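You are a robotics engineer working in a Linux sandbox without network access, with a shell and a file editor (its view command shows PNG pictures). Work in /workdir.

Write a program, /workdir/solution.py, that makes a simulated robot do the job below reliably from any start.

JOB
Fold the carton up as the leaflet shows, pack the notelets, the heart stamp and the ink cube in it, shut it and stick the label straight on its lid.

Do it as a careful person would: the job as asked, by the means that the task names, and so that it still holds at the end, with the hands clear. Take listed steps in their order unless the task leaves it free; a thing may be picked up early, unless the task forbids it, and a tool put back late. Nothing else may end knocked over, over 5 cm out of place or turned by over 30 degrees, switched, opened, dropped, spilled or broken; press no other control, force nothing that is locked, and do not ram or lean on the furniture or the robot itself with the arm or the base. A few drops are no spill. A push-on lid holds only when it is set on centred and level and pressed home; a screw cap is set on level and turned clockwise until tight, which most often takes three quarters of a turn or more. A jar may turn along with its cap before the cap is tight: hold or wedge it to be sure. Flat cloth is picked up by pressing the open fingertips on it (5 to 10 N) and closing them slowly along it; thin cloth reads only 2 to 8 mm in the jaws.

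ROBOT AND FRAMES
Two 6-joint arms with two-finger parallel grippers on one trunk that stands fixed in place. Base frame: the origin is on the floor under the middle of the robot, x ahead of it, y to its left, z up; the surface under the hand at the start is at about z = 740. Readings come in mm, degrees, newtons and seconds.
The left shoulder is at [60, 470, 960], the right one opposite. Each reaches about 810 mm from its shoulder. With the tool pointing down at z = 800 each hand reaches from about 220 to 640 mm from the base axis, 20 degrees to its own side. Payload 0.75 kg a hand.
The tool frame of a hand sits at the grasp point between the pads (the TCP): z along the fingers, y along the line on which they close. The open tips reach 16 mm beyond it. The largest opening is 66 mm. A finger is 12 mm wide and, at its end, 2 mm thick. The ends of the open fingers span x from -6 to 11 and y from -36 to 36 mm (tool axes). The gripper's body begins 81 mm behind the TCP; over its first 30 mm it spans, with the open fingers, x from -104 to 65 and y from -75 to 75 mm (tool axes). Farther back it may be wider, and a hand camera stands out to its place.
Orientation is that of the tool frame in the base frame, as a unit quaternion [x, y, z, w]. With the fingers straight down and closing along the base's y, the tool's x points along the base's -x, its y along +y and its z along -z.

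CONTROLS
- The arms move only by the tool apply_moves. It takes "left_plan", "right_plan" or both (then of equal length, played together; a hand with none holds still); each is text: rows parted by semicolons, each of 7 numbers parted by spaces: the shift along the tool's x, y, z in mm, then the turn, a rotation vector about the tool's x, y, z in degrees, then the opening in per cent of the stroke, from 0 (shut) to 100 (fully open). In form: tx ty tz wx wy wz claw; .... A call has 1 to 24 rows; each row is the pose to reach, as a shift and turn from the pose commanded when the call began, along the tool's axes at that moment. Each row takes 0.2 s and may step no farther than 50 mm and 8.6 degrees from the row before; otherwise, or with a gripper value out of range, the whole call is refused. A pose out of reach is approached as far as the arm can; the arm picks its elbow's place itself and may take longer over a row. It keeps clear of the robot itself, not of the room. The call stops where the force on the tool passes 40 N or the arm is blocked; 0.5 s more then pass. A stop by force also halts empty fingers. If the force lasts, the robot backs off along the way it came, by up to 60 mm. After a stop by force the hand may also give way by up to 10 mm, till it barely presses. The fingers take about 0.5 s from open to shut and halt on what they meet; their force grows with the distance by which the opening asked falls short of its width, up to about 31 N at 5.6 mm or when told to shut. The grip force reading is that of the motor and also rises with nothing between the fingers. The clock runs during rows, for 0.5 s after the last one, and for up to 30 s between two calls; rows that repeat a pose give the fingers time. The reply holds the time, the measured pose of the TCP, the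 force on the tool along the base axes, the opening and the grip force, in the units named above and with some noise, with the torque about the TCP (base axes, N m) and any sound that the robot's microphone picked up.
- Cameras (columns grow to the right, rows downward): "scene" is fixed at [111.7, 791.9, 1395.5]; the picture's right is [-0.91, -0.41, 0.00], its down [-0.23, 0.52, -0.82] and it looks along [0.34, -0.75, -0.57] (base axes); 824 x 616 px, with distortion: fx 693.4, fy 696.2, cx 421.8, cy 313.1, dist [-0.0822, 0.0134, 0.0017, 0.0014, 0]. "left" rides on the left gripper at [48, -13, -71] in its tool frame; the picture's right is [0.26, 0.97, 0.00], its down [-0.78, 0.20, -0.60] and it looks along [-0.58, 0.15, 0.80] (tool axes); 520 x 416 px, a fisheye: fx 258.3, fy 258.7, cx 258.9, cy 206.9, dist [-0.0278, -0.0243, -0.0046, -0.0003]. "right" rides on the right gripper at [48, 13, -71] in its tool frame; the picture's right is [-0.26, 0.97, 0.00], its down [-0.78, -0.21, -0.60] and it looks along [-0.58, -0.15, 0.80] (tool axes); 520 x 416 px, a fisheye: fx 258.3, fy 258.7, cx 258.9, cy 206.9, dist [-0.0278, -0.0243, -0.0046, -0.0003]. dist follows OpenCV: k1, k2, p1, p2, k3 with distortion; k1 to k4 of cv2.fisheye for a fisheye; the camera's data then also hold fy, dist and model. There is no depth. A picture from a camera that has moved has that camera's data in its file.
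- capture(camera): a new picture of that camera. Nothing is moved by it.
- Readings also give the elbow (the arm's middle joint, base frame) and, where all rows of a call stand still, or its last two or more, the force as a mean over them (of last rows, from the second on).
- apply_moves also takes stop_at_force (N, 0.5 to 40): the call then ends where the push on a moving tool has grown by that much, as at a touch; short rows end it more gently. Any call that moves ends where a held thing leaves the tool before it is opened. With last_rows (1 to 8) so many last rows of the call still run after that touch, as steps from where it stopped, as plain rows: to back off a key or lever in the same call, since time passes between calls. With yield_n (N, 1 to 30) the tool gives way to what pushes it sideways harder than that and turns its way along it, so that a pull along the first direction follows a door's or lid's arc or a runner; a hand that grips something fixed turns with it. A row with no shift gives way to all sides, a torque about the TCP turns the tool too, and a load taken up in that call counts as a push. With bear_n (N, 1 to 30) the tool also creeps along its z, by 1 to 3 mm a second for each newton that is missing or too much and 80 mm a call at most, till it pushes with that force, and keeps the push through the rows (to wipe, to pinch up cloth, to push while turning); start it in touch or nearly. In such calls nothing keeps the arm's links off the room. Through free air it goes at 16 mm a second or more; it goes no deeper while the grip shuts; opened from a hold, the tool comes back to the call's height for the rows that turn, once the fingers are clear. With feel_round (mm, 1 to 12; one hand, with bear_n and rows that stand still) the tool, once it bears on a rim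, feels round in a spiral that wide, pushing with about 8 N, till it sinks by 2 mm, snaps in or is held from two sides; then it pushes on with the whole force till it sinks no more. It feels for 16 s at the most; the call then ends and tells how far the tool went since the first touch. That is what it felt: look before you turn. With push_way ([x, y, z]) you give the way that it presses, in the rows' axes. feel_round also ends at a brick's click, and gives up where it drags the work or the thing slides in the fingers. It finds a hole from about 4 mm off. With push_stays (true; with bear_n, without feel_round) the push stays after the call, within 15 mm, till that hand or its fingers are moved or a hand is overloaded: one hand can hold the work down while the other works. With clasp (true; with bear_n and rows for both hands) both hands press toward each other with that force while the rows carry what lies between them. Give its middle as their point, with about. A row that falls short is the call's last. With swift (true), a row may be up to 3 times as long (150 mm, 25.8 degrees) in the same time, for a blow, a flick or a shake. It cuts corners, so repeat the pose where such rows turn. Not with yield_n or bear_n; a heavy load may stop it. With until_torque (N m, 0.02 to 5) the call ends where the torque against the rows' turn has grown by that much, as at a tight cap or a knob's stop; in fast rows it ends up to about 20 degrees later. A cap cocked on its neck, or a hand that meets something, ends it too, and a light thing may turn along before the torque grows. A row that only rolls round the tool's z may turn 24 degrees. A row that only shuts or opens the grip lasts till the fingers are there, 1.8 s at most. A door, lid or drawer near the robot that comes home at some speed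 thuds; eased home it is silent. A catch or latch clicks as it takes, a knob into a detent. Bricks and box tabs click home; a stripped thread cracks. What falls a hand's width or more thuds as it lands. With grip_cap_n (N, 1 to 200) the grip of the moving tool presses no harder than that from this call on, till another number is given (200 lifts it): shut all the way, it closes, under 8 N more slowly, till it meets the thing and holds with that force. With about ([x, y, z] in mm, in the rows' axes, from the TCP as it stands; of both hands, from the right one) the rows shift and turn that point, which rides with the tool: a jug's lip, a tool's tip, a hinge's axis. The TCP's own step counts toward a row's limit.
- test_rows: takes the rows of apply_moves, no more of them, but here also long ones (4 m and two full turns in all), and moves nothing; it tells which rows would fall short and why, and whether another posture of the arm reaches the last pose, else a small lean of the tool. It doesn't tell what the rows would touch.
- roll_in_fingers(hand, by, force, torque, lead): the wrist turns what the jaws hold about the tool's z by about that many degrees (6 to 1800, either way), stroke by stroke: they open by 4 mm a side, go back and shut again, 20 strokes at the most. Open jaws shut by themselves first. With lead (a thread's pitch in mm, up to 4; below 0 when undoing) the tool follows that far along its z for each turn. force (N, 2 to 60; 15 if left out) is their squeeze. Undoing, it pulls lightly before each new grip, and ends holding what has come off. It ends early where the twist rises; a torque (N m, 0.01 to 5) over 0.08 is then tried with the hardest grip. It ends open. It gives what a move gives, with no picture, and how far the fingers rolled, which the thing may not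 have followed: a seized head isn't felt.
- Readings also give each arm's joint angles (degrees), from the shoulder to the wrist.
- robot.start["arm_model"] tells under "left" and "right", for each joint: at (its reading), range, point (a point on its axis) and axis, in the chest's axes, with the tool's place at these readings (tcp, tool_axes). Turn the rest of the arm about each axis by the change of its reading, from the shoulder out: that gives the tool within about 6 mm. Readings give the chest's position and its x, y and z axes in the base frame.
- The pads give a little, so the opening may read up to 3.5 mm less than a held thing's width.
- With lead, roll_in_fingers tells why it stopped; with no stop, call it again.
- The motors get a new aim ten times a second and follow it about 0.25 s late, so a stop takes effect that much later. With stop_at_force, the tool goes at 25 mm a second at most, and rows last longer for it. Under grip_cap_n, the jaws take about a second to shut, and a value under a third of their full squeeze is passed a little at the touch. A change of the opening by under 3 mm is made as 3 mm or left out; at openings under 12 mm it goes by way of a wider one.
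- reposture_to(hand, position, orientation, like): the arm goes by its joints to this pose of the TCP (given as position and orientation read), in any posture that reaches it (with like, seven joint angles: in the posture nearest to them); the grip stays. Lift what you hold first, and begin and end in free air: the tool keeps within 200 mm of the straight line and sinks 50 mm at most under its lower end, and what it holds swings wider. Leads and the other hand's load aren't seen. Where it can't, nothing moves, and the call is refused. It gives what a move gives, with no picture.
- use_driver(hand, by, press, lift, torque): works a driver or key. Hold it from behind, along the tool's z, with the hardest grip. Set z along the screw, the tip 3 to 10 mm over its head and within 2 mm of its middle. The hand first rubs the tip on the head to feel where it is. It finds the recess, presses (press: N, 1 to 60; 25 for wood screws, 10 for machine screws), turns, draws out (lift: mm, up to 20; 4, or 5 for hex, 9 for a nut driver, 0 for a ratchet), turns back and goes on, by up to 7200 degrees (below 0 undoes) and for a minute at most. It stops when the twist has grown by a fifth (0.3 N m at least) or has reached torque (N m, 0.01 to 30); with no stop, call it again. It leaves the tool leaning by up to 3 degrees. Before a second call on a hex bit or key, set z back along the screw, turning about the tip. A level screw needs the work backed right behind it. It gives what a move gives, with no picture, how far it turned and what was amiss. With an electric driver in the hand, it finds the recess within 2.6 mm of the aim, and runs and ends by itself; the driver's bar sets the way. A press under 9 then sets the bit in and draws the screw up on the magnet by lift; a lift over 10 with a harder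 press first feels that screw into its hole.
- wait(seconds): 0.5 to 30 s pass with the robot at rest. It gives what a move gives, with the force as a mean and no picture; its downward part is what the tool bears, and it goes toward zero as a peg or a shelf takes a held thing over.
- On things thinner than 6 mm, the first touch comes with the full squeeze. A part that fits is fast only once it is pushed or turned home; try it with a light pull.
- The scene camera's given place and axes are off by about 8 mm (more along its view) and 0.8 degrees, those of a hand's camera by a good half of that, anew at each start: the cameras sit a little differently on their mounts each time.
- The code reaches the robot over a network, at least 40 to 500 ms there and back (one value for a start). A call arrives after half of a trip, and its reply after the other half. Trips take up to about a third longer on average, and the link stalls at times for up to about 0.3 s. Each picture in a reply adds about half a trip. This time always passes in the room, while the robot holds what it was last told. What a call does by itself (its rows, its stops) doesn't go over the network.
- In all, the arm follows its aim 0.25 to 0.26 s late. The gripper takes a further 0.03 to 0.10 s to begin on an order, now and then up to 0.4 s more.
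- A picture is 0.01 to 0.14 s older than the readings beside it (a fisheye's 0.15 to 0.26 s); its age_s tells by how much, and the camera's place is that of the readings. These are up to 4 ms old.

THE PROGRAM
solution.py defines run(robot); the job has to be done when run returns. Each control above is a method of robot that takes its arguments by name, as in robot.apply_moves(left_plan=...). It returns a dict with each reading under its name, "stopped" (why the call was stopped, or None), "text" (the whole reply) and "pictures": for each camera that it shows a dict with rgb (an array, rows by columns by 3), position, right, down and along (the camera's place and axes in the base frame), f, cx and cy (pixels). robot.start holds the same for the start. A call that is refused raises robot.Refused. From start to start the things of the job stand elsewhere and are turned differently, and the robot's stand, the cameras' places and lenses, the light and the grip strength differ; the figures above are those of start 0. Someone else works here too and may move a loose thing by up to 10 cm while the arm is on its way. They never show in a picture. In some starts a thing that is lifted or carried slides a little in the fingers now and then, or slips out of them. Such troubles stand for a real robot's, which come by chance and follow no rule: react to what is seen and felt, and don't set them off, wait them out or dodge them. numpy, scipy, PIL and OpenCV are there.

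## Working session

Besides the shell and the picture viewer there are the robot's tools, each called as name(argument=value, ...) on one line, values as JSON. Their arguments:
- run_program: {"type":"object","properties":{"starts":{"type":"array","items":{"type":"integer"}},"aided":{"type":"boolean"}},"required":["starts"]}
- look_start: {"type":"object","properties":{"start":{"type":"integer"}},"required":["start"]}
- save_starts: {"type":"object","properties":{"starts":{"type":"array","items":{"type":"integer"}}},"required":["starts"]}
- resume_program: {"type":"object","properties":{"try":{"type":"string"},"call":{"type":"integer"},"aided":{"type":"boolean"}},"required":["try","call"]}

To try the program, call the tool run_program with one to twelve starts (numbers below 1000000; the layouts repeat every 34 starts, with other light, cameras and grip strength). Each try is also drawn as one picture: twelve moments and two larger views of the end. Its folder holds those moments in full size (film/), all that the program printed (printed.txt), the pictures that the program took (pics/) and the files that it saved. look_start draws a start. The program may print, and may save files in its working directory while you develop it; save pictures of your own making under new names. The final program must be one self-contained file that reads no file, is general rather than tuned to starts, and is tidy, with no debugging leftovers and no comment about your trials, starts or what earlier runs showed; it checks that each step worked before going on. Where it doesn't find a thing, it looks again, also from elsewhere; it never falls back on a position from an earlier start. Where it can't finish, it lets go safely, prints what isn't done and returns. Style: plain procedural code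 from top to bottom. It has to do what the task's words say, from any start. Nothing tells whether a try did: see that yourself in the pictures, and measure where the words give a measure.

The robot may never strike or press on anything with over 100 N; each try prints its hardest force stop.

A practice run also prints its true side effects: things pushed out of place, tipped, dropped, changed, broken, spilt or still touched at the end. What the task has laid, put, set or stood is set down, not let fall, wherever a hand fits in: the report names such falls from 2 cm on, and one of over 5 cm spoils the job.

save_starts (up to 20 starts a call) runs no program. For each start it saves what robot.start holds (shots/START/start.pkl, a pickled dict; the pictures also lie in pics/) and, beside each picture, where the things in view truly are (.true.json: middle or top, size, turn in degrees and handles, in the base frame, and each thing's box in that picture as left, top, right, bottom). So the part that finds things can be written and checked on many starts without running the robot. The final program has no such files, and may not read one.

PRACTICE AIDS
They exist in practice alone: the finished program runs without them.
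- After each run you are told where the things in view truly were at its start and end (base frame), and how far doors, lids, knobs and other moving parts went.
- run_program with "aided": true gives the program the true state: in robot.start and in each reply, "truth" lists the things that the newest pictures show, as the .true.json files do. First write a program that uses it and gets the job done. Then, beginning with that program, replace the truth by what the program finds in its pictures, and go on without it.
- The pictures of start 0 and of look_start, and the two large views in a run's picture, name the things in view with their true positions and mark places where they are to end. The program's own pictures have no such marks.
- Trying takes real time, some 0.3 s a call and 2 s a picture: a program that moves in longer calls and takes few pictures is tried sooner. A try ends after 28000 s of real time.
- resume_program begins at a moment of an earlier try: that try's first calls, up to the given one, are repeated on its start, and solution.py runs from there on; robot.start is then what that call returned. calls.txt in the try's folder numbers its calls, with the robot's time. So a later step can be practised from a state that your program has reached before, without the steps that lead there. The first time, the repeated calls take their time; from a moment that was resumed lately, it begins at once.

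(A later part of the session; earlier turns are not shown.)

run_program(starts=[233,234,238], aided=true)

```text
start 233: the program ran to its end; ended at 1161 s after 657 calls; force stops 0; side effects: stationery box is still touched; picture: runs/084_start233/film.png
truly, at the start (base frame, mm): carton middle [436.0, -126.0, 741.0], turned -106.0 degrees; notelets middle [468.0, -461.0, 755.0], turned -84.0 degrees; carton inside top [440.0, -127.0, 742.0], turned -106.0 degrees; heart stamp middle [558.0, -468.0, 757.0], turned -95.0 degrees; ink cube middle [637.0, -450.0, 755.0], turned -82.0 degrees; label middle [441.0, 240.0, 815.0], turned -77.0 degrees; carton left front ear middle [395.0, -18.0, 741.0], turned to -0.0 degrees (shut 90.0, open 0.0); carton front wall middle [368.0, -107.0, 741.0], turned to 0.0 degrees (shut 90.0, open 0.0); carton left outer wall middle [464.0, -29.0, 741.0], turned to -0.0 degrees (shut 90.0, open 0.0); carton left wall top middle [471.0, -3.0, 741.0], turned to -0.0 degrees (shut 90.0, open 0.0); carton left inner wall middle [478.0, 23.0, 741.0], turned to -0.0 degrees (shut 90.0, open 0.0); carton right front ear middle [344.0, -197.0, 741.0], turned to -0.0 degrees (shut 90.0, open 0.0); carton left back ear middle [528.0, -56.0, 741.0], turned to 0.0 degrees (shut 90.0, open 0.0); carton right outer wall middle [409.0, -223.0, 741.0], turned to -0.0 degrees (shut 90.0, open 0.0); carton back wall middle [505.0, -146.0, 741.0], turned to -0.0 degrees (shut 90.0, open 0.0); label feeder middle [488.0, 251.0, 777.0], turned -77.0 degrees
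truly, at the end (base frame, mm): carton middle [360.0, -21.0, 741.0], turned -86.0 degrees; notelets middle [468.0, -461.0, 755.0], turned -84.0 degrees; carton inside top [364.0, -20.0, 742.0], turned -86.0 degrees; heart stamp middle [558.0, -468.0, 757.0], turned -95.0 degrees; ink cube middle [637.0, -450.0, 755.0], turned -82.0 degrees; label middle [441.0, 240.0, 815.0], turned -77.0 degrees; carton left inner wall middle [355.0, 53.0, 792.0], turned to 71.8 degrees (shut 90.0, open 0.0); carton left wall top middle [353.0, 78.0, 788.0], turned to 41.1 degrees (shut 90.0, open 0.0); carton front wall middle [306.0, -24.0, 764.0], turned to 70.5 degrees (shut 90.0, open 0.0); carton right front ear middle [330.0, -98.0, 769.0], turned to 84.4 degrees (shut 90.0, open 0.0); carton left outer wall middle [354.0, 67.0, 763.0], turned to 62.1 degrees (shut 90.0, open 0.0); carton left front ear middle [319.0, 52.0, 769.0], turned to 83.4 degrees (shut 90.0, open 0.0); carton left back ear middle [391.0, 57.0, 770.0], turned to 86.3 degrees (shut 90.0, open 0.0); carton right back ear middle [402.0, -93.0, 770.0], turned to 85.2 degrees (shut 90.0, open 0.0); carton back wall middle [416.0, -17.0, 764.0], turned to 67.9 degrees (shut 90.0, open 0.0); carton right outer wall middle [367.0, -115.0, 758.0], turned to 42.3 degrees (shut 90.0, open 0.0)
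truly, parts that move: carton left front ear turns from 90 (shut) to 0 (open) degrees: -0 at the start, -29.2 to 144.3 on the way, 83.4 at the end; carton front wall turns from 90 (shut) to 0 (open) degrees: 0 at the start, -1.3 to 154.1 on the way, 70.5 at the end; carton left outer wall turns from 90 (shut) to 0 (open) degrees: -0 at the start, -7.5 to 112.1 on the way, 62.1 at the end; carton left wall top turns from 90 (shut) to 0 (open) degrees: -0 at the start, -1.1 to 76.4 on the way, 41.1 at the end; carton left inner wall turns from 90 (shut) to 0 (open) degrees: -0 at the start, -0 to 124.8 on the way, 71.8 at the end; carton right front ear turns from 90 (shut) to 0 (open) degrees: -0 at the start, -30.4 to 146.2 on the way, 84.4 at the end; carton left back ear turns from 90 (shut) to 0 (open) degrees: 0 at the start, -35.1 to 148.8 on the way, 86.3 at the end; carton right outer wall turns from 90 (shut) to 0 (open) degrees: -0 at the start, -6.7 to 88.9 on the way, 42.3 at the end
Trouble: the left inner wall does not click home
Trouble: the left inner wall does not click home
end call 657 t 1161

start 234: the program ran to its end; ended at 1011 s after 508 calls; force stops 0; side effects: stationery box is still touched; picture: runs/084_start234/film.png
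truly, at the start (base frame, mm): carton middle [259.0, 106.0, 741.0], turned -78.0 degrees; notelets middle [563.0, -322.0, 755.0], turned 78.0 degrees; carton inside top [263.0, 107.0, 742.0], turned -78.0 degrees; heart stamp middle [479.0, -287.0, 757.0], turned 67.0 degrees; ink cube middle [398.0, -280.0, 755.0], turned 80.0 degrees; label middle [345.0, 430.0, 815.0], turned -100.0 degrees; carton back wall middle [328.0, 121.0, 741.0], turned to -0.0 degrees (shut 90.0, open 0.0); carton right inner wall middle [292.0, -45.0, 741.0], turned to -0.0 degrees (shut 90.0, open 0.0); carton lid middle [397.0, 136.0, 741.0], turned to -0.0 degrees (shut 90.0, open 0.0); carton left back ear middle [307.0, 212.0, 741.0], turned to 0.0 degrees (shut 90.0, open 0.0); carton right wall top middle [286.0, -19.0, 741.0], turned to -0.0 degrees (shut 90.0, open 0.0); carton left lid wing middle [379.0, 220.0, 741.0], turned to 0.0 degrees (shut 90.0, open 0.0); carton right back ear middle [346.0, 30.0, 741.0], turned to 0.0 degrees (shut 90.0, open 0.0); carton right lid wing middle [416.0, 53.0, 741.0], turned to 0.0 degrees (shut 90.0, open 0.0); carton left outer wall middle [237.0, 205.0, 741.0], turned to -0.0 degrees (shut 90.0, open 0.0); carton right outer wall middle [281.0, 8.0, 741.0], turned to -0.0 degrees (shut 90.0, open 0.0)
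truly, at the end (base frame, mm): carton middle [389.0, 10.0, 741.0], turned -91.0 degrees; notelets middle [563.0, -322.0, 755.0], turned 78.0 degrees; carton inside top [393.0, 9.0, 742.0], turned -91.0 degrees; heart stamp middle [479.0, -287.0, 757.0], turned 67.0 degrees; ink cube middle [398.0, -280.0, 755.0], turned 80.0 degrees; label middle [345.0, 430.0, 815.0], turned -100.0 degrees; carton right wall top middle [387.0, -64.0, 791.0], turned to 90.8 degrees (shut 90.0, open 0.0); carton front wall middle [342.0, 10.0, 766.0], turned to 89.2 degrees (shut 90.0, open 0.0); carton left inner wall middle [390.0, 80.0, 767.0], turned to 89.0 degrees (shut 90.0, open 0.0); carton left outer wall middle [390.0, 86.0, 766.0], turned to 89.4 degrees (shut 90.0, open 0.0); carton left front ear middle [363.0, 84.0, 764.0], turned to 89.4 degrees (shut 90.0, open 0.0); carton back wall middle [435.0, 9.0, 766.0], turned to 89.3 degrees (shut 90.0, open 0.0); carton left back ear middle [417.0, 83.0, 764.0], turned to 89.4 degrees (shut 90.0, open 0.0); carton left wall top middle [390.0, 83.0, 791.0], turned to 90.2 degrees (shut 90.0, open 0.0); carton right inner wall middle [387.0, -61.0, 767.0], turned to 88.4 degrees (shut 90.0, open 0.0); carton right outer wall middle [387.0, -67.0, 766.0], turned to 89.4 degrees (shut 90.0, open 0.0)
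truly, parts that move: carton back wall turns from 90 (shut) to 0 (open) degrees: -0 at the start, -0 to 96.5 on the way, 89.3 at the end; carton right inner wall turns from 90 (shut) to 0 (open) degrees: -0 at the start, -0 to 106.8 on the way, 88.4 at the end; carton lid turns from 90 (shut) to 0 (open) degrees: -0 at the start, -74.2 to 5.7 on the way, -37.9 at the end; carton left back ear turns from 90 (shut) to 0 (open) degrees: 0 at the start, -74.2 to 148.7 on the way, 89.4 at the end; carton right wall top turns from 90 (shut) to 0 (open) degrees: -0 at the start, -3.3 to 102.6 on the way, 90.8 at the end; carton left lid wing turns from 90 (shut) to 0 (open) degrees: 0 at the start, -15 to 0.6 on the way, -0.5 at the end; carton right back ear turns from 90 (shut) to 0 (open) degrees: 0 at the start, -74.2 to 146.8 on the way, 89.4 at the end; carton right lid wing turns from 90 (shut) to 0 (open) degrees: 0 at the start, 0 to 21.3 on the way, 21.3 at the end
end call 508 t 1011

start 238: the program ran to its end; ended at 803 s after 469 calls; force stops 0; side effects: stationery box is still touched; picture: runs/084_start238/film.png
truly, at the start (base frame, mm): carton middle [304.0, 48.0, 741.0], turned -75.0 degrees; notelets middle [573.0, -256.0, 755.0], turned 103.0 degrees; carton inside top [308.0, 49.0, 742.0], turned -75.0 degrees; heart stamp middle [483.0, -260.0, 757.0], turned 92.0 degrees; ink cube middle [406.0, -288.0, 755.0], turned 105.0 degrees; label middle [405.0, 385.0, 815.0], turned -53.0 degrees; carton left back ear middle [346.0, 156.0, 741.0], turned to 0.0 degrees (shut 90.0, open 0.0); carton left outer wall middle [277.0, 146.0, 741.0], turned to -0.0 degrees (shut 90.0, open 0.0); carton back wall middle [372.0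, 67.0, 741.0], turned to -0.0 degrees (shut 90.0, open 0.0); carton left wall top middle [270.0, 172.0, 741.0], turned to -0.0 degrees (shut 90.0, open 0.0); carton left lid wing middle [418.0, 169.0, 741.0], turned to 0.0 degrees (shut 90.0, open 0.0); carton left inner wall middle [263.0, 198.0, 741.0], turned to -0.0 degrees (shut 90.0, open 0.0); carton lid middle [440.0, 86.0, 741.0], turned to -0.0 degrees (shut 90.0, open 0.0); carton left front ear middle [212.0, 119.0, 741.0], turned to -0.0 degrees (shut 90.0, open 0.0); carton right inner wall middle [345.0, -101.0, 741.0], turned to -0.0 degrees (shut 90.0, open 0.0); carton front wall middle [236.0, 29.0, 741.0], turned to 0.0 degrees (shut 90.0, open 0.0)
truly, at the end (base frame, mm): carton middle [383.0, 13.0, 741.0], turned -91.0 degrees; notelets middle [573.0, -256.0, 755.0], turned 103.0 degrees; carton inside top [387.0, 13.0, 742.0], turned -91.0 degrees; heart stamp middle [483.0, -260.0, 757.0], turned 92.0 degrees; ink cube middle [406.0, -288.0, 755.0], turned 105.0 degrees; label middle [405.0, 385.0, 815.0], turned -53.0 degrees; carton front wall middle [337.0, 14.0, 766.0], turned to 89.2 degrees (shut 90.0, open 0.0); carton left inner wall middle [384.0, 84.0, 767.0], turned to 89.1 degrees (shut 90.0, open 0.0); carton right wall top middle [382.0, -61.0, 791.0], turned to 92.3 degrees (shut 90.0, open 0.0); carton left outer wall middle [384.0, 89.0, 766.0], turned to 89.4 degrees (shut 90.0, open 0.0); carton left front ear middle [357.0, 87.0, 764.0], turned to 89.4 degrees (shut 90.0, open 0.0); carton back wall middle [429.0, 12.0, 766.0], turned to 89.1 degrees (shut 90.0, open 0.0); carton left wall top middle [384.0, 87.0, 791.0], turned to 90.1 degrees (shut 90.0, open 0.0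); carton left back ear middle [411.0, 86.0, 765.0], turned to 89.4 degrees (shut 90.0, open 0.0); carton right inner wall middle [382.0, -58.0, 767.0], turned to 86.9 degrees (shut 90.0, open 0.0); carton right outer wall middle [382.0, -63.0, 766.0], turned to 89.4 degrees (shut 90.0, open 0.0)
truly, parts that move: carton left back ear turns from 90 (shut) to 0 (open) degrees: 0 at the start, -74 to 146.8 on the way, 89.4 at the end; carton left outer wall turns from 90 (shut) to 0 (open) degrees: -0 at the start, -18.4 to 90.5 on the way, 89.4 at the end; carton back wall turns from 90 (shut) to 0 (open) degrees: -0 at the start, -0 to 98.1 on the way, 89.1 at the end; carton left wall top turns from 90 (shut) to 0 (open) degrees: -0 at the start, -3.4 to 96.4 on the way, 90.1 at the end; carton left lid wing turns from 90 (shut) to 0 (open) degrees: 0 at the start, -15.3 to 0.6 on the way, -0.9 at the end; carton left inner wall turns from 90 (shut) to 0 (open) degrees: -0 at the start, -0 to 107.1 on the way, 89.1 at the end; carton lid turns from 90 (shut) to 0 (open) degrees: -0 at the start, -74.8 to 6.7 on the way, -40.5 at the end; carton left front ear turns from 90 (shut) to 0 (open) degrees: -0 at the start, -55.2 to 141.3 on the way, 89.4 at the end
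end call 469 t 802
```

```bash
cd /workdir/runs; ls | tail -3; for r in 084_start233 084_start234 084_start238; do echo $r; grep -n "^#\|Trouble" $r/log.txt | cut -c1-100 | tail -8; done
```

```text
084_start233
084_start234
084_start238
084_start233
238:#6 fold_flap left back ear call 223 t 425
278:#7 fold_flap right front ear call 261 t 492
302:#8 fold_flap right back ear call 284 t 539
316:#9 raise_side right call 297 t 568
368:#10 raise_side left call 347 t 662
421:#11 roll_side left call 398 t 766
568:Trouble: the left inner wall does not click home
706:Trouble: the left inner wall does not click home
084_start234
536:#5 fold_flap left front ear call 280 t 523
609:#6 fold_flap left back ear call 318 t 605
636:#7 fold_flap right front ear call 332 t 640
682:#8 fold_flap right back ear call 356 t 692
755:#9 raise_side right call 394 t 769
824:#10 raise_side left call 430 t 848
893:#11 roll_side left call 466 t 929
930:#12 roll_side right call 483 t 959
084_start238
227:#5 fold_flap left front ear call 214 t 350
267:#6 fold_flap left back ear call 252 t 418
282:#7 fold_flap right front ear call 266 t 448
323:#8 fold_flap right back ear call 305 t 517
362:#9 raise_side right call 342 t 580
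413:#10 raise_side left call 391 t 664
450:#11 roll_side left call 427 t 733
466:#12 roll_side right call 441 t 755
```

```bash
cd /workdir; f/lg 084_start233 395 470 | cut -c1-200; echo; f/lg 084_start234 464 484| cut -c1-200; echo; f/lg 084_start238 425 442| cut -c1-200
```

```text
 395 overbend, let_go, go l-164.4 1.8 95.2 e1. 1.8 0.4 w20.5 g0 f 5. -5. -4. r 14.5 -10.9 2.1 e 2.4 -4.9 -3.3 w0.0 g19 f 0. 2. 17. ba=77 li=9 ro=42 lfe=82
 396 observe, visit, travel l-147.7 -27.8 132.3 e2.3 2.1 2.1 w65.3 g0 f 0. -0. -5. r 14.5 -11.1 2.1 e 2.4 -5.1 -3.3 w0.0 g19 f 1. 2. 18. ba=77 ro=42 li=9 lfe=82 ri=11
 398 l q0.89 364 -23 -88 e-1. -1.6 0.3 lo 47/nan li 1/9 ri 4/11
#11 roll_side left call 398 t 766
 400 l q0.92 364 -23 -88 e-0.9 -1.7 0.3 lo 47/nan li 1/9 ri 4/11
 401 roll_side, travel l-166.5 -2.2 94.2 e 1.5 -0.4 1.6 w38.4 g0 f 7. -5. -4. r15.9 -9. 2.1 e 2.3 -5.2 -3.3 w0.0 g19 f 1. 2. 19. ba=77 li=9 ro=42 lfe=82
 402 roll_side, go l-158.7 2.5 41.4 e1.4 2.5 1.7 w38.4 g0 f-4. 3. 4. r15.9 -9. 2.1 e 2.3 -5.2 -3.3 w0.0 g19 f 0. 3. 19. li=10 ba=77 ro=42 lo=44 lfe=82
 403 roll_side l-68.5 3.2 24.2 e0.9 3.2 1.5 w17.3 g0 f-4. 7. 3. r16. -9. 2.1 e 2.4 -5.2 -3.3 w0.0 g19 f 1. 1. 18. lt=67 li=92 fr=82 ba=77 ro=42
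 404 roll_side, latch, go l-69.7 3. 22.3 e-0.2 3. 1.3 w13.8 g1 f-4. 10. 2. r16. -9. 2.1 e 2.4 -5.2 -3.3 w0.0 g19 f 2. 2. 19. li=100 lt=66 fr=82 ba=77 ro=42
 405 roll_side, latch l-71.1 2.7 23.8 e-0.4 2.7 0.8 w11.2 g1 f 4. -7. -8. r16. -9.1 2.1 e 2.4 -5.3 -3.3 w0.0 g19 f 1. 1. 18. lt=64 li=106 fr=82 ba=77 ro=42
 406 roll_side, latch l-72. 1.2 28.3 e0.3 1.2 3.3 w9.0 g1 f 4. -6. -0. r16.1 -9. 2.1 e 2.5 -5.2 -3.3 w0.0 g19 f 2. 1. 19. lt=56 li=118 fr=82 ba=77 ro=42
 407 roll_side, latch l-73.1 1.3 28.5 e0.5 1.3 1.5 w5.1 g25 f-2. 4. -0. r16.2 -9. 2.4 e 2.5 -5.2 -3. w0.0 g19 f1. 1. 6. lt=56 li=124 fr=82 ba=77 ro=42
 NOTE 407 stopped stopped in row 4 (left hand): the held thing left the tool; the commanded pose is now the measured one
 408 roll_side, latch, restate l-73.9 1.3 28.4 e-0.3 1.3 1.4 w5.1 g25 f 6. -10. -6. r15.7 -9. 2.6 e 2. -5.2 -2.8 w0.0 g19 f1. 2. 2. lt=56 li=124 fr=82 ba=77 ro=42
 409 roll_side, latch, restate l-73.6 0.8 28.5 e-0. 0.8 1.5 w5.1 g24 f 4. -6. -9. r16.1 -9.1 2.3 e 2.4 -5.3 -3.1 w0.0 g19 f 0. 1. 17. lt=55 li=124 fr=82 ba=77 ro=42
 410 roll_side, latch l-73.6 -0.2 28.6 e-0. -0.9 0.1 w5.4 g11 f 1. -4. -2. r15.9 -9.3 2.2 e 2.2 -5.5 -3.2 w0.0 g19 f 1. 1. 18. lt=55 li=124 fr=82 ba=77 ro=42
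 411 roll_side, latch l-73.5 -0.9 23.3 e 0.2 -1.6 -2.2 w5.8 g11 f 3. -5. 13. r15.9 -9.3 2.2 e 2.2 -5.5 -3.2 w0.0 g18 f 1. 2. 16. lt=56 li=124 fr=82 ba=77 ro=42
 412 roll_side, latch l-73.7 -1.3 19.2 e-0.1 -2. -3.3 w5.8 g11 f 3. -7. 14. r15.9 -9.3 2.1 e 2.2 -5.5 -3.3 w0.0 g19 f 0. 2. 16. li=123 lt=57 fr=82 ba=77 ro=42
 413 roll_side, latch l-73.8 -1.9 14.3 e-0.2 -2.7 -5.2 w6.1 g12 f-0. -1. 12. r15.9 -9.7 2.1 e 2.2 -5.9 -3.3 w0.0 g19 f 0. 1. 17. li=122 lt=58 fr=82 ba=77 ro=42
 414 roll_side, latch l-74.1 -2.6 12. e-0.5 -3.3 -4.5 w5.8 g11 f 2. -5. 14. r15.8 -9.7 2.1 e 2.1 -5.9 -3.3 w0.0 g19 f 1. 1. 18. li=121 lt=59 fr=82 ba=78 ro=42
 415 roll_side, latch l-73.9 -3.2 7.9 e-0.3 -4. -5.6 w5.8 g12 f-0. -3. 14. r15.8 -9.6 2.1 e 2.1 -5.9 -3.3 w0.0 g20 f 1. 2. 18. li=120 lt=60 fr=82 ba=78 ro=42
 416 roll_side, latch, press l-73.9 -3.2 7.6 e 0. 0. -0.3 w5.8 g12 f-4. 6. 0. r15.8 -9.7 2.1 e 2.1 -6. -3.3 w0.0 g19 f 0. 1. 19. li=119 lt=60 fr=82 ba=78 ro=42
 417 roll_side, latch, go l-69.4 0.1 18.1 e 0.1 0.1 -2.9 w14.4 g1 f 4. -5. -6. r15.9 -9.7 2.1 e 2.2 -6. -3.3 w0.0 g19 f 1. 1. 18. li=114 lt=52 fr=82 ba=78 ro=42
 418 roll_side, latch l-71.1 1.6 22.9 e-0.4 1.6 -0.1 w10.9 g0 f 7. -10. -6. r16.2 -9.5 2.1 e 2.5 -5.8 -3.3 w0.0 g19 f 1. 1. 18. li=119 lt=51 fr=82 ba=78 ro=42
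 419 roll_side, latch l-71.9 1.3 27.2 e0.4 1.3 2.2 w9.6 g1 f 3. -5. -6. r16.3 -9.4 2.1 e 2.6 -5.7 -3.3 w0.0 g19 f 1. 1. 18. lt=52 li=120 fr=82 ba=78 ro=42
 420 roll_side, latch l-73.4 0.7 28.4 e0.2 0.7 1.4 w5.1 g21 f 1. -0. -10. r16.1 -9.8 2.2 e 2.4 -6.1 -3.2 w0.0 g19 f-0. 0. 19. lt=56 li=124 fr=82 ba=78 ro=42
 421 roll_side, latch l-73.4 0.4 28.5 e-0. -0.3 0. w5.4 g12 f 3. -6. -1. r16.1 -9.9 2.2 e 2.4 -6.2 -3.2 w0.0 g19 f 1. 2. 18. lt=55 li=124 fr=82 ba=78 ro=42
 422 roll_side, latch l-73.6 -0.8 23.2 e-0.2 -1.5 -2.3 w5.8 g11 f 3. -3. 13. r16. -9.8 2.1 e 2.3 -6.1 -3.3 w0.0 g20 f 0. 1. 17. li=124 lt=56 fr=82 ba=78 ro=42
 423 roll_side, latch l-73.7 -1.4 18.9 e-0.3 -2.1 -3.6 w5.8 g11 f 4. -7. 13. r16. -9.8 2.1 e 2.3 -6.1 -3.3 w0.0 g18 f 0. 2. 17. li=123 lt=57 fr=82 ba=78 ro=42
 424 roll_side, latch l-73.8 -2. 15.8 e-0.3 -2.7 -3.7 w5.8 g12 f 3. -6. 14. r16. -9.8 2.1 e 2.3 -6.1 -3.3 w0.0 g19 f 0. 2. 18. li=122 lt=58 fr=82 ba=78 ro=42
 425 roll_side, latch l-73.8 -2.6 11.6 e-0.4 -3.3 -4.9 w5.8 g12 f 1. -3. 13. r16. -9.9 2.1 e 2.3 -6.2 -3.3 w0.0 g19 f 0. 1. 18. li=121 lt=59 fr=82 ba=78 ro=42
 426 roll_side, latch l-73.8 -2.5 9. e-0.4 -3.2 -4.5 w5.8 g12 f 1. -4. 14. r16. -9.9 2.1 e 2.3 -6.2 -3.3 w0.0 g19 f-0. 2. 18. li=119 lt=60 fr=82 ba=78 ro=42
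 427 roll_side, latch, press l-73.8 -2.4 8.9 e 0. 0.1 -0.1 w5.8 g11 f-3. 5. -2. r16. -9.9 2.1 e 2.3 -6.2 -3.3 w0.0 g19 f-0. 1. 20. li=119 lt=61 fr=82 ba=78 ro=42
 428 roll_side, latch, go l-69.8 -1.9 20.3 e-0.3 -1.9 -0.7 w15.4 g1 f 0. -1. -4. r17. -9.2 1.9 e 3.3 -5.4 -3.5 w0.0 g19 f 1. 1. 19. li=114 lt=52 fr=82 ba=78 ro=42
 429 roll_side, latch l-70.7 0.8 25.7 e-0. 0.8 2.7 w12.5 g2 f 6. -10. -6. r17.1 -9.1 1.9 e 3.4 -5.3 -3.5 w0.0 g19 f 1. 2. 19. lt=51 li=117 fr=82 ba=78 ro=42
 430 roll_side, latch l-72.3 0.6 27.9 e-0. 0.6 2.9 w8.6 g0 f 0. -1. -6. r16.9 -9. 2. e 3.2 -5.3 -3.4 w0.0 g20 f 1. 1. 18. lt=53 li=122 fr=82 ba=78 ro=42
 431 roll_side, latch l-72.6 0.8 28.6 e1. 0.8 1.6 w6.1 g3 f 7. -11. -1. r17. -9.1 2. e 3.3 -5.3 -3.4 w0.0 g19 f 0. 1. 20. lt=56 li=124 fr=82 ba=78 ro=42
 432 roll_side, latch l-72.7 0.7 28.7 e-0.1 -0.1 0.1 w5.1 g25 f 6. -8. -1. r16.9 -9.1 2.1 e 3.2 -5.4 -3.3 w0.0 g19 f-1. 0. 19. lt=56 li=124 fr=82 ba=78 ro=42
 433 roll_side, latch l-72.4 0.7 28.3 e 0.2 -0.1 2.7 w5.1 g24 f 2. -4. 27. r16.9 -9. 1.9 e 3.2 -5.2 -3.5 w0.0 g19 f 0. 2. 18. lt=56 li=124 fr=82 ba=78 ro=42
 434 roll_side, latch l-72.4 0.9 27.2 e0.2 0.1 4.6 w5.1 g25 f 0. -2. 30. r17. -9. 1.9 e 3.3 -5.2 -3.5 w0.0 g19 f 1. 0. 19. lt=57 li=123 fr=82 ba=78 ro=42
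 435 roll_side, latch l-72.2 0.9 25.4 e0.4 0.1 5.8 w5.1 g25 f 1. -1. 31. r17. -9. 1.9 e 3.3 -5.2 -3.5 w0.0 g19 f 1. 0. 18. lt=58 li=122 fr=82 ba=78 ro=42
 436 roll_side, latch l-72.3 0.8 19.9 e0.3 0. 3.3 w5.1 g25 f-1. 1. 31. r17. -9. 1.9 e 3.3 -5.2 -3.5 w0.0 g19 f 1. 0. 18. li=121 lt=59 fr=82 ba=78 ro=42
 437 roll_side, latch l-72.4 0.8 17.9 e0.3 0. 4.3 w5.1 g25 f-0. 0. 30. r17. -9. 1.9 e 3.3 -5.2 -3.5 w0.0 g19 f 1. 0. 18. li=119 lt=61 fr=82 ba=78 ro=42
 438 roll_side, latch, press l-72.6 0.9 18. e-0.2 0. 0.1 w5.1 g25 f-2. 4. 1. r17. -9.2 2. e 3.3 -5.4 -3.4 w0.0 g19 f 0. -0. 21. li=118 lt=61 fr=82 ba=78 ro=42
 439 roll_side l-72.6 0.7 18.2 e-0.2 -0.1 0.3 w40.3 g0 f-2. 4. -1. r17. -9.2 2. e 3.3 -5.4 -3.4 w0.0 g20 f 0. 2. 19. li=104 lt=49 fr=82 ba=78 ro=42
 440 roll_side, go l-73.9 -6. 71.7 e-0.8 1. -1. w40.3 g0 f 2. -1. -5. r17. -9.2 2. e 3.3 -5.4 -3.4 w0.0 g19 f-0. 1. 19. li=74 fr=82 lt=35 ba=78 lfe=82 lo=52 ro=42
 441 observe, visit, travel l-151.8 -27. 130.7 e-1.8 2.9 0.5 w65.9 g0 f 7. -8. -2. r17. -9.2 2. e 3.3 -5.4 -3.4 w0.0 g19 f 0. 0. 19. fr=82 ba=78 ro=42 lfe=82 li=74 lo=52
 443 l q0.90 364 -24 -88 e-0.7 -2.1 0.1 lo 50/52 li 55/74
 444 roll_side, travel l-116.6 -1.8 116.8 e0.4 0. 2.5 w44.2 g0 f 2. -0. 4. r15.8 -9.3 2. e 3.4 -5.4 -3.4 w0.0 g19 f-0. 1. 19. fr=82 ba=78 ro=42 li=74 lt=35 lfe=82 lw=11
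 445 roll_side, go l-111.4 -1.1 61.6 e-0.9 -1.1 0.9 w44.2 g0 f-2. 3. 3. r15.8 -9.3 2. e 3.4 -5.4 -3.4 w0.0 g19 f 1. -0. 19. lt=35 li=74 fr=82 lo=52 ba=78 ro=42 lfe=82
 446 roll_side l-68.9 0.8 23.6 e0.5 0.8 0.9 w19.2 g2 f-5. 7. 3. r15.8 -9.3 2. e 3.4 -5.4 -3.4 w0.0 g19 f 0. 0. 19. li=108 lt=49 fr=81 ba=78 ro=42
 447 roll_side, latch, go l-69.4 1.2 21.3 e0.1 1.2 0.3 w15.0 g2 f-5. 10. 3. r15.8 -9.3 2. e 3.4 -5.4 -3.4 w0.0 g18 f 1. 2. 20. li=112 lt=52 fr=81 ba=78 ro=42
 448 roll_side, latch l-71.8 1.7 23.6 e-1.1 1.7 0.6 w10.2 g1 f 1. -0. -7. r15.9 -9.3 2. e 3.5 -5.4 -3.4 w0.0 g19 f 1. 0. 19. lt=52 li=119 fr=81 ba=78 ro=42
 449 roll_side, latch l-72.3 3.2 26.6 e-0. 3.2 1.6 w8.6 g1 f 7. -11. -6. r16.2 -9. 2. e 3.8 -5.1 -3.4 w0.0 g19 f-0. 1. 19. lt=53 li=121 fr=81 ba=78 ro=42
 450 roll_side, latch l-73.4 3. 26.8 e 0.2 3. -0.2 w5.1 g25 f 2. -4. 3. r16. -9.1 2.2 e 3.5 -5.2 -3.2 w0.0 g19 f1. 1. 4. lt=55 li=125 fr=81 ba=78 ro=42
 NOTE 450 stopped stopped in row 4 (left hand): the held thing left the tool; the commanded pose is now the measured one
 451 roll_side, latch, restate l-73.9 2.4 26.9 e-0.3 2.4 -0.1 w5.1 g25 f 4. -6. -7. r15.6 -9.2 2.4 e 3.1 -5.3 -3. w0.0 g19 f1. 1. 4. lt=55 li=125 fr=81 ba=78 ro=42
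 452 roll_side, latch, restate l-73.8 1.9 27.2 e-0.2 1.9 0.2 w5.1 g25 f 4. -6. -10. r15.7 -9.2 2.1 e 3.2 -5.3 -3.3 w0.0 g20 f 2. 2. 18. lt=55 li=125 fr=81 ba=78 ro=42
 453 roll_side, latch l-73.9 1.3 27. e-0.1 -0.5 -0.2 w5.4 g10 f 4. -6. -0. r15.8 -9.5 2. e 3.3 -5.6 -3.4 w0.0 g19 f-1. 0. 16. lt=55 li=125 fr=81 ba=78 ro=42
 454 roll_side, latch l-73.9 0.2 21.4 e-0.1 -1.7 -2.8 w5.8 g11 f 2. -6. 14. r15.7 -9.5 2. e 3.2 -5.6 -3.4 w0.0 g19 f-2. 1. 17. li=124 lt=56 fr=81 ba=78 ro=42
 455 roll_side, latch l-73.8 -0.4 16.7 e-0. -2.2 -4.5 w5.8 g12 f 2. -6. 14. r15.7 -9.5 2. e 3.3 -5.6 -3.4 w0.0 g19 f 0. 0. 16. li=122 lt=57 fr=81 ba=78 ro=42
 456 roll_side, latch l-73.9 -0.8 13.6 e-0.1 -2.6 -4.6 w5.8 g12 f 2. -5. 14. r15.7 -9.5 2. e 3.3 -5.6 -3.4 w0.0 g19 f-1. 1. 17. li=122 lt=58 fr=81 ba=78 ro=42
 457 roll_side, latch l-74. -1.2 10.5 e-0.3 -3. -4.7 w5.8 g12 f 2. -6. 14. r15.7 -9.5 2. e 3.3 -5.6 -3.4 w0.0 g19 f-1. 0. 17. li=120 lt=59 fr=81 ba=78 ro=42
 458 roll_side, latch l-73.7 -1.3 7.7 e 0. -3.2 -4.5 w5.8 g12 f 3. -7. 14. r15.7 -9.6 2. e 3.3 -5.7 -3.4 w0.0 g19 f 0. 1. 18. li=119 lt=60 fr=81 ba=78 ro=42
 459 roll_side, latch, press l-73.7 -1.3 7.5 e-0. 0. -0.2 w5.8 g12 f 0. -2. 0. r15.7 -9.6 2. e 3.3 -5.7 -3.4 w0.0 g19 f-1. 0. 19. li=119 lt=61 fr=81 ba=78 ro=42
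 460 roll_side, latch, go l-69.6 -0.5 19.4 e-0.1 -0.5 -1.6 w16.0 g1 f 0. -0. -1. r15.7 -9.6 2. e 3.3 -5.7 -3.4 w0.0 g20 f-1. 0. 18. li=112 lt=52 fr=81 ba=78 ro=42
 461 roll_side, latch l-69.9 1.1 25.9 e0.8 1.1 2.9 w12.2 g1 f 6. -10. -5. r16.7 -8.9 2.2 e 4.2 -5. -3.2 w0.0 g19 f-1. 0. 18. lt=50 li=117 fr=81 ba=78 ro=42
 462 roll_side, latch l-71.4 1.3 28.7 e0.9 1.3 3.7 w9.3 g1 f 6. -9. -4. r16.7 -8.8 2.2 e 4.2 -4.9 -3.2 w0.0 g19 f-0. -1. 19. lt=53 li=119 fr=81 ba=78 ro=42
 463 roll_side, latch l-72.5 0.5 28.9 e1.1 0.5 1.9 w5.1 g25 f 2. -4. 4. r16.5 -9.1 2.5 e 4. -5.2 -2.9 w0.0 g19 f0. 0. 4. lt=55 li=125 fr=81 ba=78 ro=42
 NOTE 463 stopped stopped in row 4 (left hand): the held thing left the tool; the commanded pose is now the measured one
 464 roll_side, latch, restate l-73.6 0.8 28.8 e0. 0.8 1.8 w5.1 g25 f 1. -2. -6. r15.5 -9.2 2.7 e 3.1 -5.3 -2.7 w0.0 g19 f1. 2. 2. lt=55 li=124 fr=81 ba=78 ro=42
 465 roll_side, latch, restate l-73.6 0.5 29. e0. 0.5 2. w5.1 g24 f 4. -7. -9. r15.4 -9.1 2.3 e 3. -5.2 -3.1 w0.0 g19 f 1. 3. 17. lt=55 li=125 fr=81 ba=78 ro=42
 466 roll_side, latch l-73.8 -0.5 29.2 e-0.2 -1. 0.1 w5.4 g11 f 2. -4. -2. r15.3 -9.4 2.3 e 2.9 -5.5 -3.1 w0.0 g19 f 1. 2. 16. lt=55 li=125 fr=81 ba=78 ro=42
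 467 roll_side, latch l-73.8 -1.2 23.5 e-0.2 -1.7 -2.6 w5.8 g12 f 1. -2. 13. r15.6 -9.5 2. e 3.2 -5.6 -3.4 w0.0 g19 f 2. 2. 17. lt=56 li=124 fr=81 ba=78 ro=42
 468 roll_side, latch l-74. -1.8 19.2 e-0.4 -2.3 -3.9 w5.8 g11 f 2. -5. 13. r15.6 -9.5 2. e 3.2 -5.6 -3.4 w0.0 g19 f 1. 2. 18. li=123 lt=57 fr=81 ba=78 ro=42
 469 roll_side, latch l-74. -2.4 16.2 e-0.4 -2.9 -3.8 w5.8 g12 f 3. -5. 14. r15.5 -9.6 2. e 3.1 -5.7 -3.4 w0.0 g20 f 1. 2. 17. li=122 lt=58 fr=81 ba=78 ro=42
 470 roll_side, latch l-73.9 -2.5 12.9 e-0.3 -3. -4.2 w5.8 g12 f 4. -6. 14. r15.6 -9.6 2. e 3.1 -5.7 -3.4 w0.0 g19 f 1. 2. 17. li=121 lt=59 fr=81 ba=78 ro=42

 464 observe, visit, travel l-149.7 -30.3 132.3 e 0.2 -0.5 2.2 w66.0 g0 f 1. 0. -5. r 17. -11.1 1.4 e 2.8 -4.3 -2.3 w0.0 g23 f 1. 2. 20. ro=43 li=10 lfe=82 ri=11
 NOTE 464 head pan, tilt 0.4, 62.7
 NOTE 465 head pan, tilt 0.4, 62.7
 466 l q0.85 387 9 -90 e-3.7 -0.1 0.2 lo 45/nan li 4/10 ri 1/11
#11 roll_side left call 466 t 929
 NOTE 467 head pan, tilt 0.4, 62.7
 468 l q0.83 387 8 -90 e-3.7 -0.2 0.3 lo 45/nan li 4/10 ri 1/11
 469 roll_side, travel l-170.6 -1.4 94.8 e-1.4 0.3 3.1 w37.9 g0 f 8. -4. -4. r 16.6 -10.5 1.4 e 2.7 -4.5 -2.3 w0.0 g24 f 1. 2. 21. ro=43 li=10 lfe=82
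 NOTE 469 head pan, tilt 0.4, 62.7
 470 roll_side, go l-161.2 1.4 42.3 e0. 1.4 3.4 w37.9 g0 f-6. 3. 3. r 16.6 -10.5 1.4 e 2.7 -4.5 -2.3 w0.0 g24 f 0. 2. 20. li=10 ro=43 lo=44 lfe=82
 NOTE 470 head pan, tilt 0.4, 62.7
 471 roll_side l-67.7 3.5 25.2 e1.7 3.5 2.5 w19.0 g1 f-5. 7. 3. r 16.8 -10.5 1.4 e 2.9 -4.5 -2.3 w0.0 g24 f 1. 2. 20. lt=97 li=56 ro=43
 NOTE 471 head pan, tilt 0.4, 62.7
 472 roll_side, latch, go l-70.2 3.5 25.2 e-0.7 3.5 4.2 w13.0 g28 f-7. 10. 5. r 16.9 -10.4 1.4 e 3. -4.4 -2.3 w0.0 g24 f 1. 2. 20. lt=98 li=65 ro=43
 NOTE 472 head pan, tilt 0.4, 62.7
 473 roll_side, latch l-70.5 3.5 25.4 e0.2 3.5 2.4 w13.2 g7 f 6. -9. -7. r 16.9 -10.5 1.4 e 3. -4.5 -2.3 w0.0 g24 f 0. 1. 21. lt=96 li=67 ro=43
 NOTE 473 head pan, tilt 0.4, 62.7
 474 roll_side, latch l-72.8 4.5 27.5 e-0.5 4.5 2.5 w8.4 g0 f 3. -3. -0. r17.2 -9.9 1.8 e 3.4 -4. -1.9 w0.0 g24 f-2. -2. 4. lt=82 li=97 ro=43
 NOTE 474 stopped stopped in row 3 (left hand): the held thing left the tool; the commanded pose is now the measured one
 NOTE 474 head pan, tilt 0.4, 62.7
 475 roll_side, latch, restate l-72.6 3.5 27.7 e-0.3 3.5 2.7 w8.4 g0 f 6. -8. -6. r 17. -10. 2. e 3.2 -4. -1.7 w0.0 g24 f-1. -1. 2. lt=82 li=97 ro=43
 NOTE 475 head pan, tilt 0.4, 62.7
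 476 roll_side, latch, restate l-72.5 3.3 28. e-0.2 3.3 3. w8.4 g0 f 6. -8. -5. r16.9 -9.9 1.6 e 3.1 -4. -2.1 w0.0 g24 f 6. 7. 20. lt=82 li=97 ro=43
 NOTE 476 head pan, tilt 0.4, 62.7
 477 roll_side, latch l-72.6 3.3 28.2 e-0.3 3.3 3.2 w8.4 g1 f 5. -7. -5. r17. -9.9 1.6 e 3.2 -3.9 -2.1 w0.0 g24 f 6. 7. 20. li=96 ro=43
 NOTE 477 head pan, tilt 0.4, 62.7
 478 roll_side, latch l-73.9 3.3 28.5 e-0.3 3.3 1.5 w6.2 g5 f 7. -9. -3. r17. -9.9 1.7 e 3.2 -3.9 -2. w0.0 g24 f 1. 2. 20. li=96 ro=43
 NOTE 478 head pan, tilt 0.4, 62.7
 479 roll_side, latch l-74. 2.9 28.5 e-0.1 -0.3 0. w5.8 g16 f 6. -9. -0. r 17. -10. 1.7 e 3.2 -4. -2. w0.0 g24 f 2. 3. 20. li=97 ro=43
 NOTE 479 head pan, tilt 0.4, 62.7
 480 roll_side, latch l-73.5 2.9 27.6 e 0.3 -0.3 2.1 w5.8 g17 f 2. -2. 18. r 17. -10. 1.6 e 3.2 -4. -2.1 w0.0 g24 f 3. 3. 18. li=90 ro=43
 NOTE 480 head pan, tilt 0.4, 62.7
 NOTE 480 heard click
 481 roll_side, latch, press l-73.5 2.9 27.8 e-0. -0. 0.2 w5.8 g17 f-0. -1. 0. r 17. -10.1 1.6 e 3.2 -4.1 -2.1 w0.0 g25 f 1. 2. 20. li=90 ro=43
 NOTE 481 head pan, tilt 0.4, 62.7
 482 roll_side l-73.2 2.8 27.9 e 0.3 -0.1 0.3 w39.8 g0 f 0. -2. -1. r 17.1 -10.1 1.6 e 3.3 -4.1 -2.1 w0.0 g24 f 1. 3. 20. li=89 ro=43
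 NOTE 482 head pan, tilt 0.4, 62.7
 483 roll_side, go l-72.4 -4.8 80.8 e 1.3 0.1 -1.6 w39.8 g0 f-1. 0. -4. r 17.1 -10.1 1.6 e 3.3 -4.1 -2.1 w0.0 g23 f 1. 2. 19. ro=43 li=89
 NOTE 483 head pan, tilt 0.4, 62.7
#12 roll_side right call 483 t 959
 484 prepare, release, press l-72.1 -4.5 81.9 e 1.6 0.4 -0.5 w39.8 g0 f 0. -0. -4. r 17. -10.1 1.9 e-0.1 -0. 0.3 w0.0 g24 f 0. -2. 2. ro=43 li=89
 NOTE 484 head pan, tilt 0.4, 62.7

 425 observe, visit, travel l-150. -29.7 131.2 e-0.1 0.1 1.1 w65.5 g0 f 1. -0. -5. r 19.7 -12.8 1.1 e 5.7 -6.5 -6.1 w0.0 g26 f 4. 4. 16. ro=43 li=11 lfe=82 ri=10
 427 l q0.86 384 11 -90 e-1.5 0.1 1.1 lo 44/nan li 2/11
#11 roll_side left call 427 t 733
 429 l q0.92 384 11 -90 e-1.8 0.1 1. lo 43/nan li 2/11
 430 roll_side, travel l-171.7 0.7 90.9 e-0.8 2.3 2.4 w37.4 g0 f 8. -5. -4. r 20.2 -11.6 1.1 e 5.6 -6.7 -6.1 w0.0 g26 f 2. 3. 16. ro=43 li=11 lfe=82 ri=10
 431 roll_side, go l-163.1 2.4 37.8 e-0.1 2.4 2. w37.4 g0 f-4. 4. 3. r 20.2 -11.6 1.1 e 5.6 -6.7 -6.1 w0.0 g26 f 2. 4. 16. li=11 ro=43 lo=41
 432 roll_side l-67.4 -0.3 24.6 e 2. -0.3 2. w19.4 g1 f-5. 5. 3. r 20.4 -11.6 1. e 5.8 -6.7 -6.1 w0.0 g26 f 4. 4. 16. lt=96 li=64 ro=43
 433 roll_side, latch, go l-67. 0.1 23.9 e2.5 0.1 2.9 w14.8 g7 f-6. 7. 4. r 20.4 -11.6 1. e 5.8 -6.7 -6.1 w0.0 g26 f 2. 2. 16. li=67 lt=96 ro=43
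 434 roll_side, latch l-68.2 0.1 24.2 e2.5 0.1 1.2 w12.8 g6 f 6. -9. -7. r 20.4 -11.7 1. e 5.8 -6.8 -6.1 w0.0 g26 f 2. 2. 16. li=80 ro=43
 435 roll_side, latch l-70.1 0.2 25.4 e2.2 0.2 0.4 w9.0 g4 f 8. -10. -8. r 20.4 -11.9 1.1 e 5.9 -7. -6. w0.0 g26 f 1. 2. 16. li=99 lt=75 ro=43
 436 roll_side, latch l-71.1 -0.1 25.6 e 2.5 -0.1 -1.4 w6.1 g7 f 9. -12. -11. r 20.4 -11.9 1.2 e 5.8 -7. -5.9 w0.0 g26 f 2. 2. 17. lt=73 li=107 ro=43
 437 roll_side, latch l-71.6 -0.7 25.8 e-0.5 -0.6 0.2 w5.5 g16 f 1. -3. -8. r 20.2 -12.2 1.2 e 5.7 -7.3 -5.9 w0.0 g26 f 1. 2. 17. lt=73 li=107 ro=43
 438 roll_side, latch l-71.7 -0.9 23.9 e-0.6 -0.7 1.3 w5.8 g15 f-2. 3. 19. r 20.3 -12.1 1.1 e 5.8 -7.2 -6. w0.0 g26 f 1. 4. 16. li=90 ro=43
 NOTE 438 heard click
 439 roll_side, latch, press l-71.5 -1. 23.8 e 0.2 -0.2 -0.1 w5.8 g15 f-2. 2. 1. r 20.3 -12.2 1.1 e 5.8 -7.3 -6. w0.0 g26 f 1. 2. 17. li=89 ro=43
 440 roll_side l-71.3 -0.8 23.9 e0.4 0. 0. w39.7 g0 f-2. 3. -0. r 20.3 -12.2 1.1 e 5.8 -7.3 -6. w0.0 g26 f 1. 2. 16. li=89 ro=43
 441 roll_side, go l-72.1 -9. 75.4 e-0.6 -0.8 -3. w39.7 g0 f 1. -0. -5. r 20.3 -12.3 1.1 e 5.8 -7.4 -6. w0.0 g26 f 2. 2. 17. li=89 ro=43
#12 roll_side right call 441 t 755
 442 prepare, release, press l-71.9 -9. 75.8 e-0.4 -0.8 -2.6 w39.7 g0 f-0. 0. -5. r 20.1 -11.7 2. e-0.2 0.6 0.9 w0.0 g26 f-3. -4. -1. li=89 ro=43
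```

```bash
cd /workdir; grep -E "^#|\] [lr] q|ba=" runs/084_start233/log.txt | awk '/^#/{print;next} /\] [lr] q/{print substr($0,1,110);next} {match($0,/ba=[-0-9]+/); b=substr($0,RSTART,RLENGTH); f=""; if(match($0,/fr=[-0-9]+/)) f=substr($0,RSTART,RLENGTH); if(b f!=last && $1<402){print $1,$2,$3,$4,b,f; last=b f}}' | sed -n '/#3/,/#11/p' | cut -c1-120; echo; for r in runs/08[124]_start*/log.txt; do awk -v r=$r '/^#11/{exit} {if(match($0,/ba=[-0-9]+/)) b=substr($0,RSTART,RLENGTH); if(match($0,/fr=[-0-9]+/)) f=substr($0,RSTART,RLENGTH)} /^#5/{b5=b;f5=f} END{print r,b5,f5,"|",b,f}' $r; done
```

```text
#3 set_back_wall call 124 t 258
 [126] r q0.93 [ 403 -150  -85] e[-0.6 -2.5 -0.3] ba 54/53 li -1/nan lbe 2/-1 rbe 8/nan
128 ['set_back_wall', 'clamp', 'go'] ba=53 
130 ['set_back_wall'] l[-143.7 -2.6 ba=91 
137 ['set_back_wall'] l[-143.9 -2.8 ba=97 
138 ['set_back_wall', 'let_go', 'go'] ba=86 
140 ['observe', 'visit', 'travel'] ba=86 fr=71
 [142] r q0.95 [ 401 -150  -85] e[-0.7 -2.6 -0.1] ba 85/86 li -27/nan lbe -11/-15 rbe -7/nan
#4 set_front_wall call 142 t 289
 [148] r q0.97 [ 401 -150  -85] e[-0.9 -2.6  0. ] 
161 ['release', 'visit', 'travel'] ba=82 fr=70
 [164] l q0.90 [ 440 -156  -55] e[-2.8 -1.1  0.2] 
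 [168] r q0.94 [ 442 -157  -55] e[-0.8 -1.6  0.2] 
 [173] r q0.94 [ 440 -154  -55] e[-0.5 -1.9 -0. ] fr 71/70 lfe 2/-0 rfe 8/nan
174 ['set_front_wall', 'travel'] l[-142.9 ba=81 fr=70
176 ['set_front_wall'] l[-143.3 -0.9 ba=81 fr=125
177 ['set_front_wall'] l[-144.2 -0.5 ba=81 fr=149
178 ['set_front_wall'] l[-144.3 -0.5 ba=81 fr=153
179 ['set_front_wall'] l[-144.3 -0.6 ba=81 fr=154
180 ['set_front_wall'] l[-144.5 -0.6 ba=81 fr=88
 [184] r q0.94 [ 442 -151  -54] e[-0.2 -2.   0. ] fr 89/88 lfe -13/-11 rfe -4/nan
#5 fold_flap left front ear call 184 t 350
 [190] l q0.90 [ 440 -152  -54] e[-2.6 -1.8 -0. ] 
193 ['drag', 'touch', 'go'] ba=81 fr=89
194 ['drag', 'touch', 'press'] ba=81 fr=90
196 ['arrange', 'drag', 'drag'] ba=81 fr=89
198 ['drag', 'drag', 'release'] ba=81 fr=88
 [201] r q0.86 [403 -25 -90] e[-2.3 -3.1  0.3] 
 [205] l q0.83 [403 -24 -90] e[-2.3 -1.5  0.1] 
 [210] l q0.85 [403 -24 -90] e[-1.5 -1.7 -0.4] lfe -10/nan
 [223] l q0.84 [404 -24 -90] e[-2.2 -1.6  0.1] lfe 82/nan
#6 fold_flap left back ear call 223 t 425
 [229] l q0.92 [404 -24 -90] e[-1.7 -1.2  0.1] 
232 ['drag', 'touch', 'go'] ba=80 fr=90
237 ['drag', 'drag', 'release'] ba=80 fr=88
 [240] r q0.90 [368 -27 -80] e[-1.8 -3.1  0.1] 
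 [244] l q0.84 [368 -25 -81] e[-2.  -1.7 -0. ] 
 [249] l q0.81 [368 -25 -81] e[-2.  -1.8 -0.1] lbe -14/nan
253 ['fold_flap', 'overbend'] l[-49.8 ba=87 
254 ['fold_flap', 'overbend'] l[-48.2 ba=86 
259 ['observe', 'visit', 'travel'] ba=85 fr=88
 [261] l q0.83 [368 -26 -81] e[-2.2 -1.6  0.1] lbe 88/nan
#7 fold_flap right front ear call 261 t 492
 [267] r q0.86 [368 -28 -81] e[-2.  -3.6  0.2] 
 [272] r q0.85 [367 -27 -81] e[-2.4 -3.3  0.6] rfe -5/nan
282 ['observe', 'visit', 'travel'] ba=85 fr=85
 [284] r q0.91 [367 -27 -81] e[-1.7 -3.4  0.1] rfe 85/nan
#8 fold_flap right back ear call 284 t 539
 [286] r q0.92 [367 -27 -81] e[-1.7 -3.4  0.1] rbe -8/nan
290 ['fold_flap', 'overbend'] l[-144.5 ba=89 
295 ['observe', 'visit', 'travel'] ba=86 fr=85
296 ['look', 'look', 'wait'] ba=85 fr=85
 [297] r q0.92 [369 -27 -81] e[-1.4 -3.8  0.1] rbe 86/nan
#9 raise_side right call 297 t 568
 [303] l q0.92 [369 -25 -81] e[-2.  -0.9 -0.2] 
306 ['drag', 'touch', 'go'] ba=84 fr=90
309 ['arrange', 'drag', 'drag'] ba=82 fr=90
311 ['drag', 'drag', 'release'] ba=82 fr=89
 [314] r q0.98 [380 -44 -60] e[-1.  -3.   0.1] 
 [318] r q0.93 [380 -44 -60] e[-0.5 -3.2  0.2] 
321 ['prepare', 'touch', 'press'] ba=82 fr=88
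 [324] r q0.90 [378 -41 -60] e[-2.  -2.6  0.3] ro 2/0 ri -4/nan
330 ['raise_side', 'lift_edge', 'pinch'] ba=81 fr=88
331 ['lift_edge', 'pinch', 'wait'] ba=80 fr=88
 [335] r q0.92 [378 -40 -60] e[-1.  -2.4  0.1] ro 1/0 ri 8/9
340 ['raise_side', 'overbend'] l[-16.9 ba=80 fr=87
 [347] r q0.91 [377 -40 -60] e[-1.8 -2.8 -0.1] ro 44/42 ri 4/11
#10 raise_side left call 347 t 662
 [353] l q0.94 [376 -38 -60] e[-2.6 -1.3  0. ] 
356 ['drag', 'touch', 'go'] ba=80 fr=90
359 ['arrange', 'drag', 'drag'] ba=79 fr=90
360 ['drag', 'release', 'press'] ba=79 fr=89
 [364] r q0.95 [367 -25 -90] e[-1.6 -4.  -0.1] ri 4/11
 [369] l q0.94 [368 -22 -90] e[-1.5 -0.8 -0.3] ri 4/11
 [375] l q0.91 [367 -24 -90] e[-1.8 -1.7  0. ] lo 3/nan li -5/nan ri 4/11
381 ['raise_side', 'lift_edge', 'pinch'] ba=78 fr=89
382 ['lift_edge', 'pinch', 'wait'] ba=78 fr=88
383 ['raise_side', 'lift_edge', 'pinch'] ba=77 fr=88
 [386] l q0.92 [367 -25 -90] e[-1.2 -1.5 -0.4] lo 1/nan li 12/10
391 ['raise_side', 'overbend'] l[-74.9 ba=77 fr=85
393 ['raise_side', 'overbend'] l[-129.1 ba=77 fr=84
 [398] l q0.89 [364 -23 -88] e[-1.  -1.6  0.3] lo 47/nan li 1/9 ri 4/11
#11 roll_side left call 398 t 766

runs/081_start173/log.txt   |  
runs/081_start174/log.txt   |  
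runs/081_start175/log.txt   |  
runs/081_start177/log.txt   |  
runs/081_start178/log.txt   |  
runs/081_start179/log.txt   |  
runs/081_start184/log.txt   |  
runs/081_start185/log.txt   |  
runs/081_start188/log.txt   |  
runs/081_start189/log.txt   |  
runs/081_start190/log.txt   |  
runs/081_start192/log.txt   |  
runs/082_start205/log.txt   |  
runs/082_start206/log.txt   |  
runs/082_start210/log.txt   |  
runs/082_start214/log.txt   |  
runs/082_start215/log.txt   |  
runs/082_start216/log.txt   |  
runs/082_start217/log.txt   |  
runs/082_start218/log.txt   |  
runs/082_start220/log.txt   |  
runs/082_start221/log.txt   |  
runs/082_start222/log.txt   |  
runs/082_start226/log.txt   |  
runs/084_start233/log.txt ba=81 fr=88 | ba=77 fr=84
runs/084_start234/log.txt ba=87 fr=91 | ba=90 fr=85
runs/084_start238/log.txt ba=90 fr=91 | ba=88 fr=85
```

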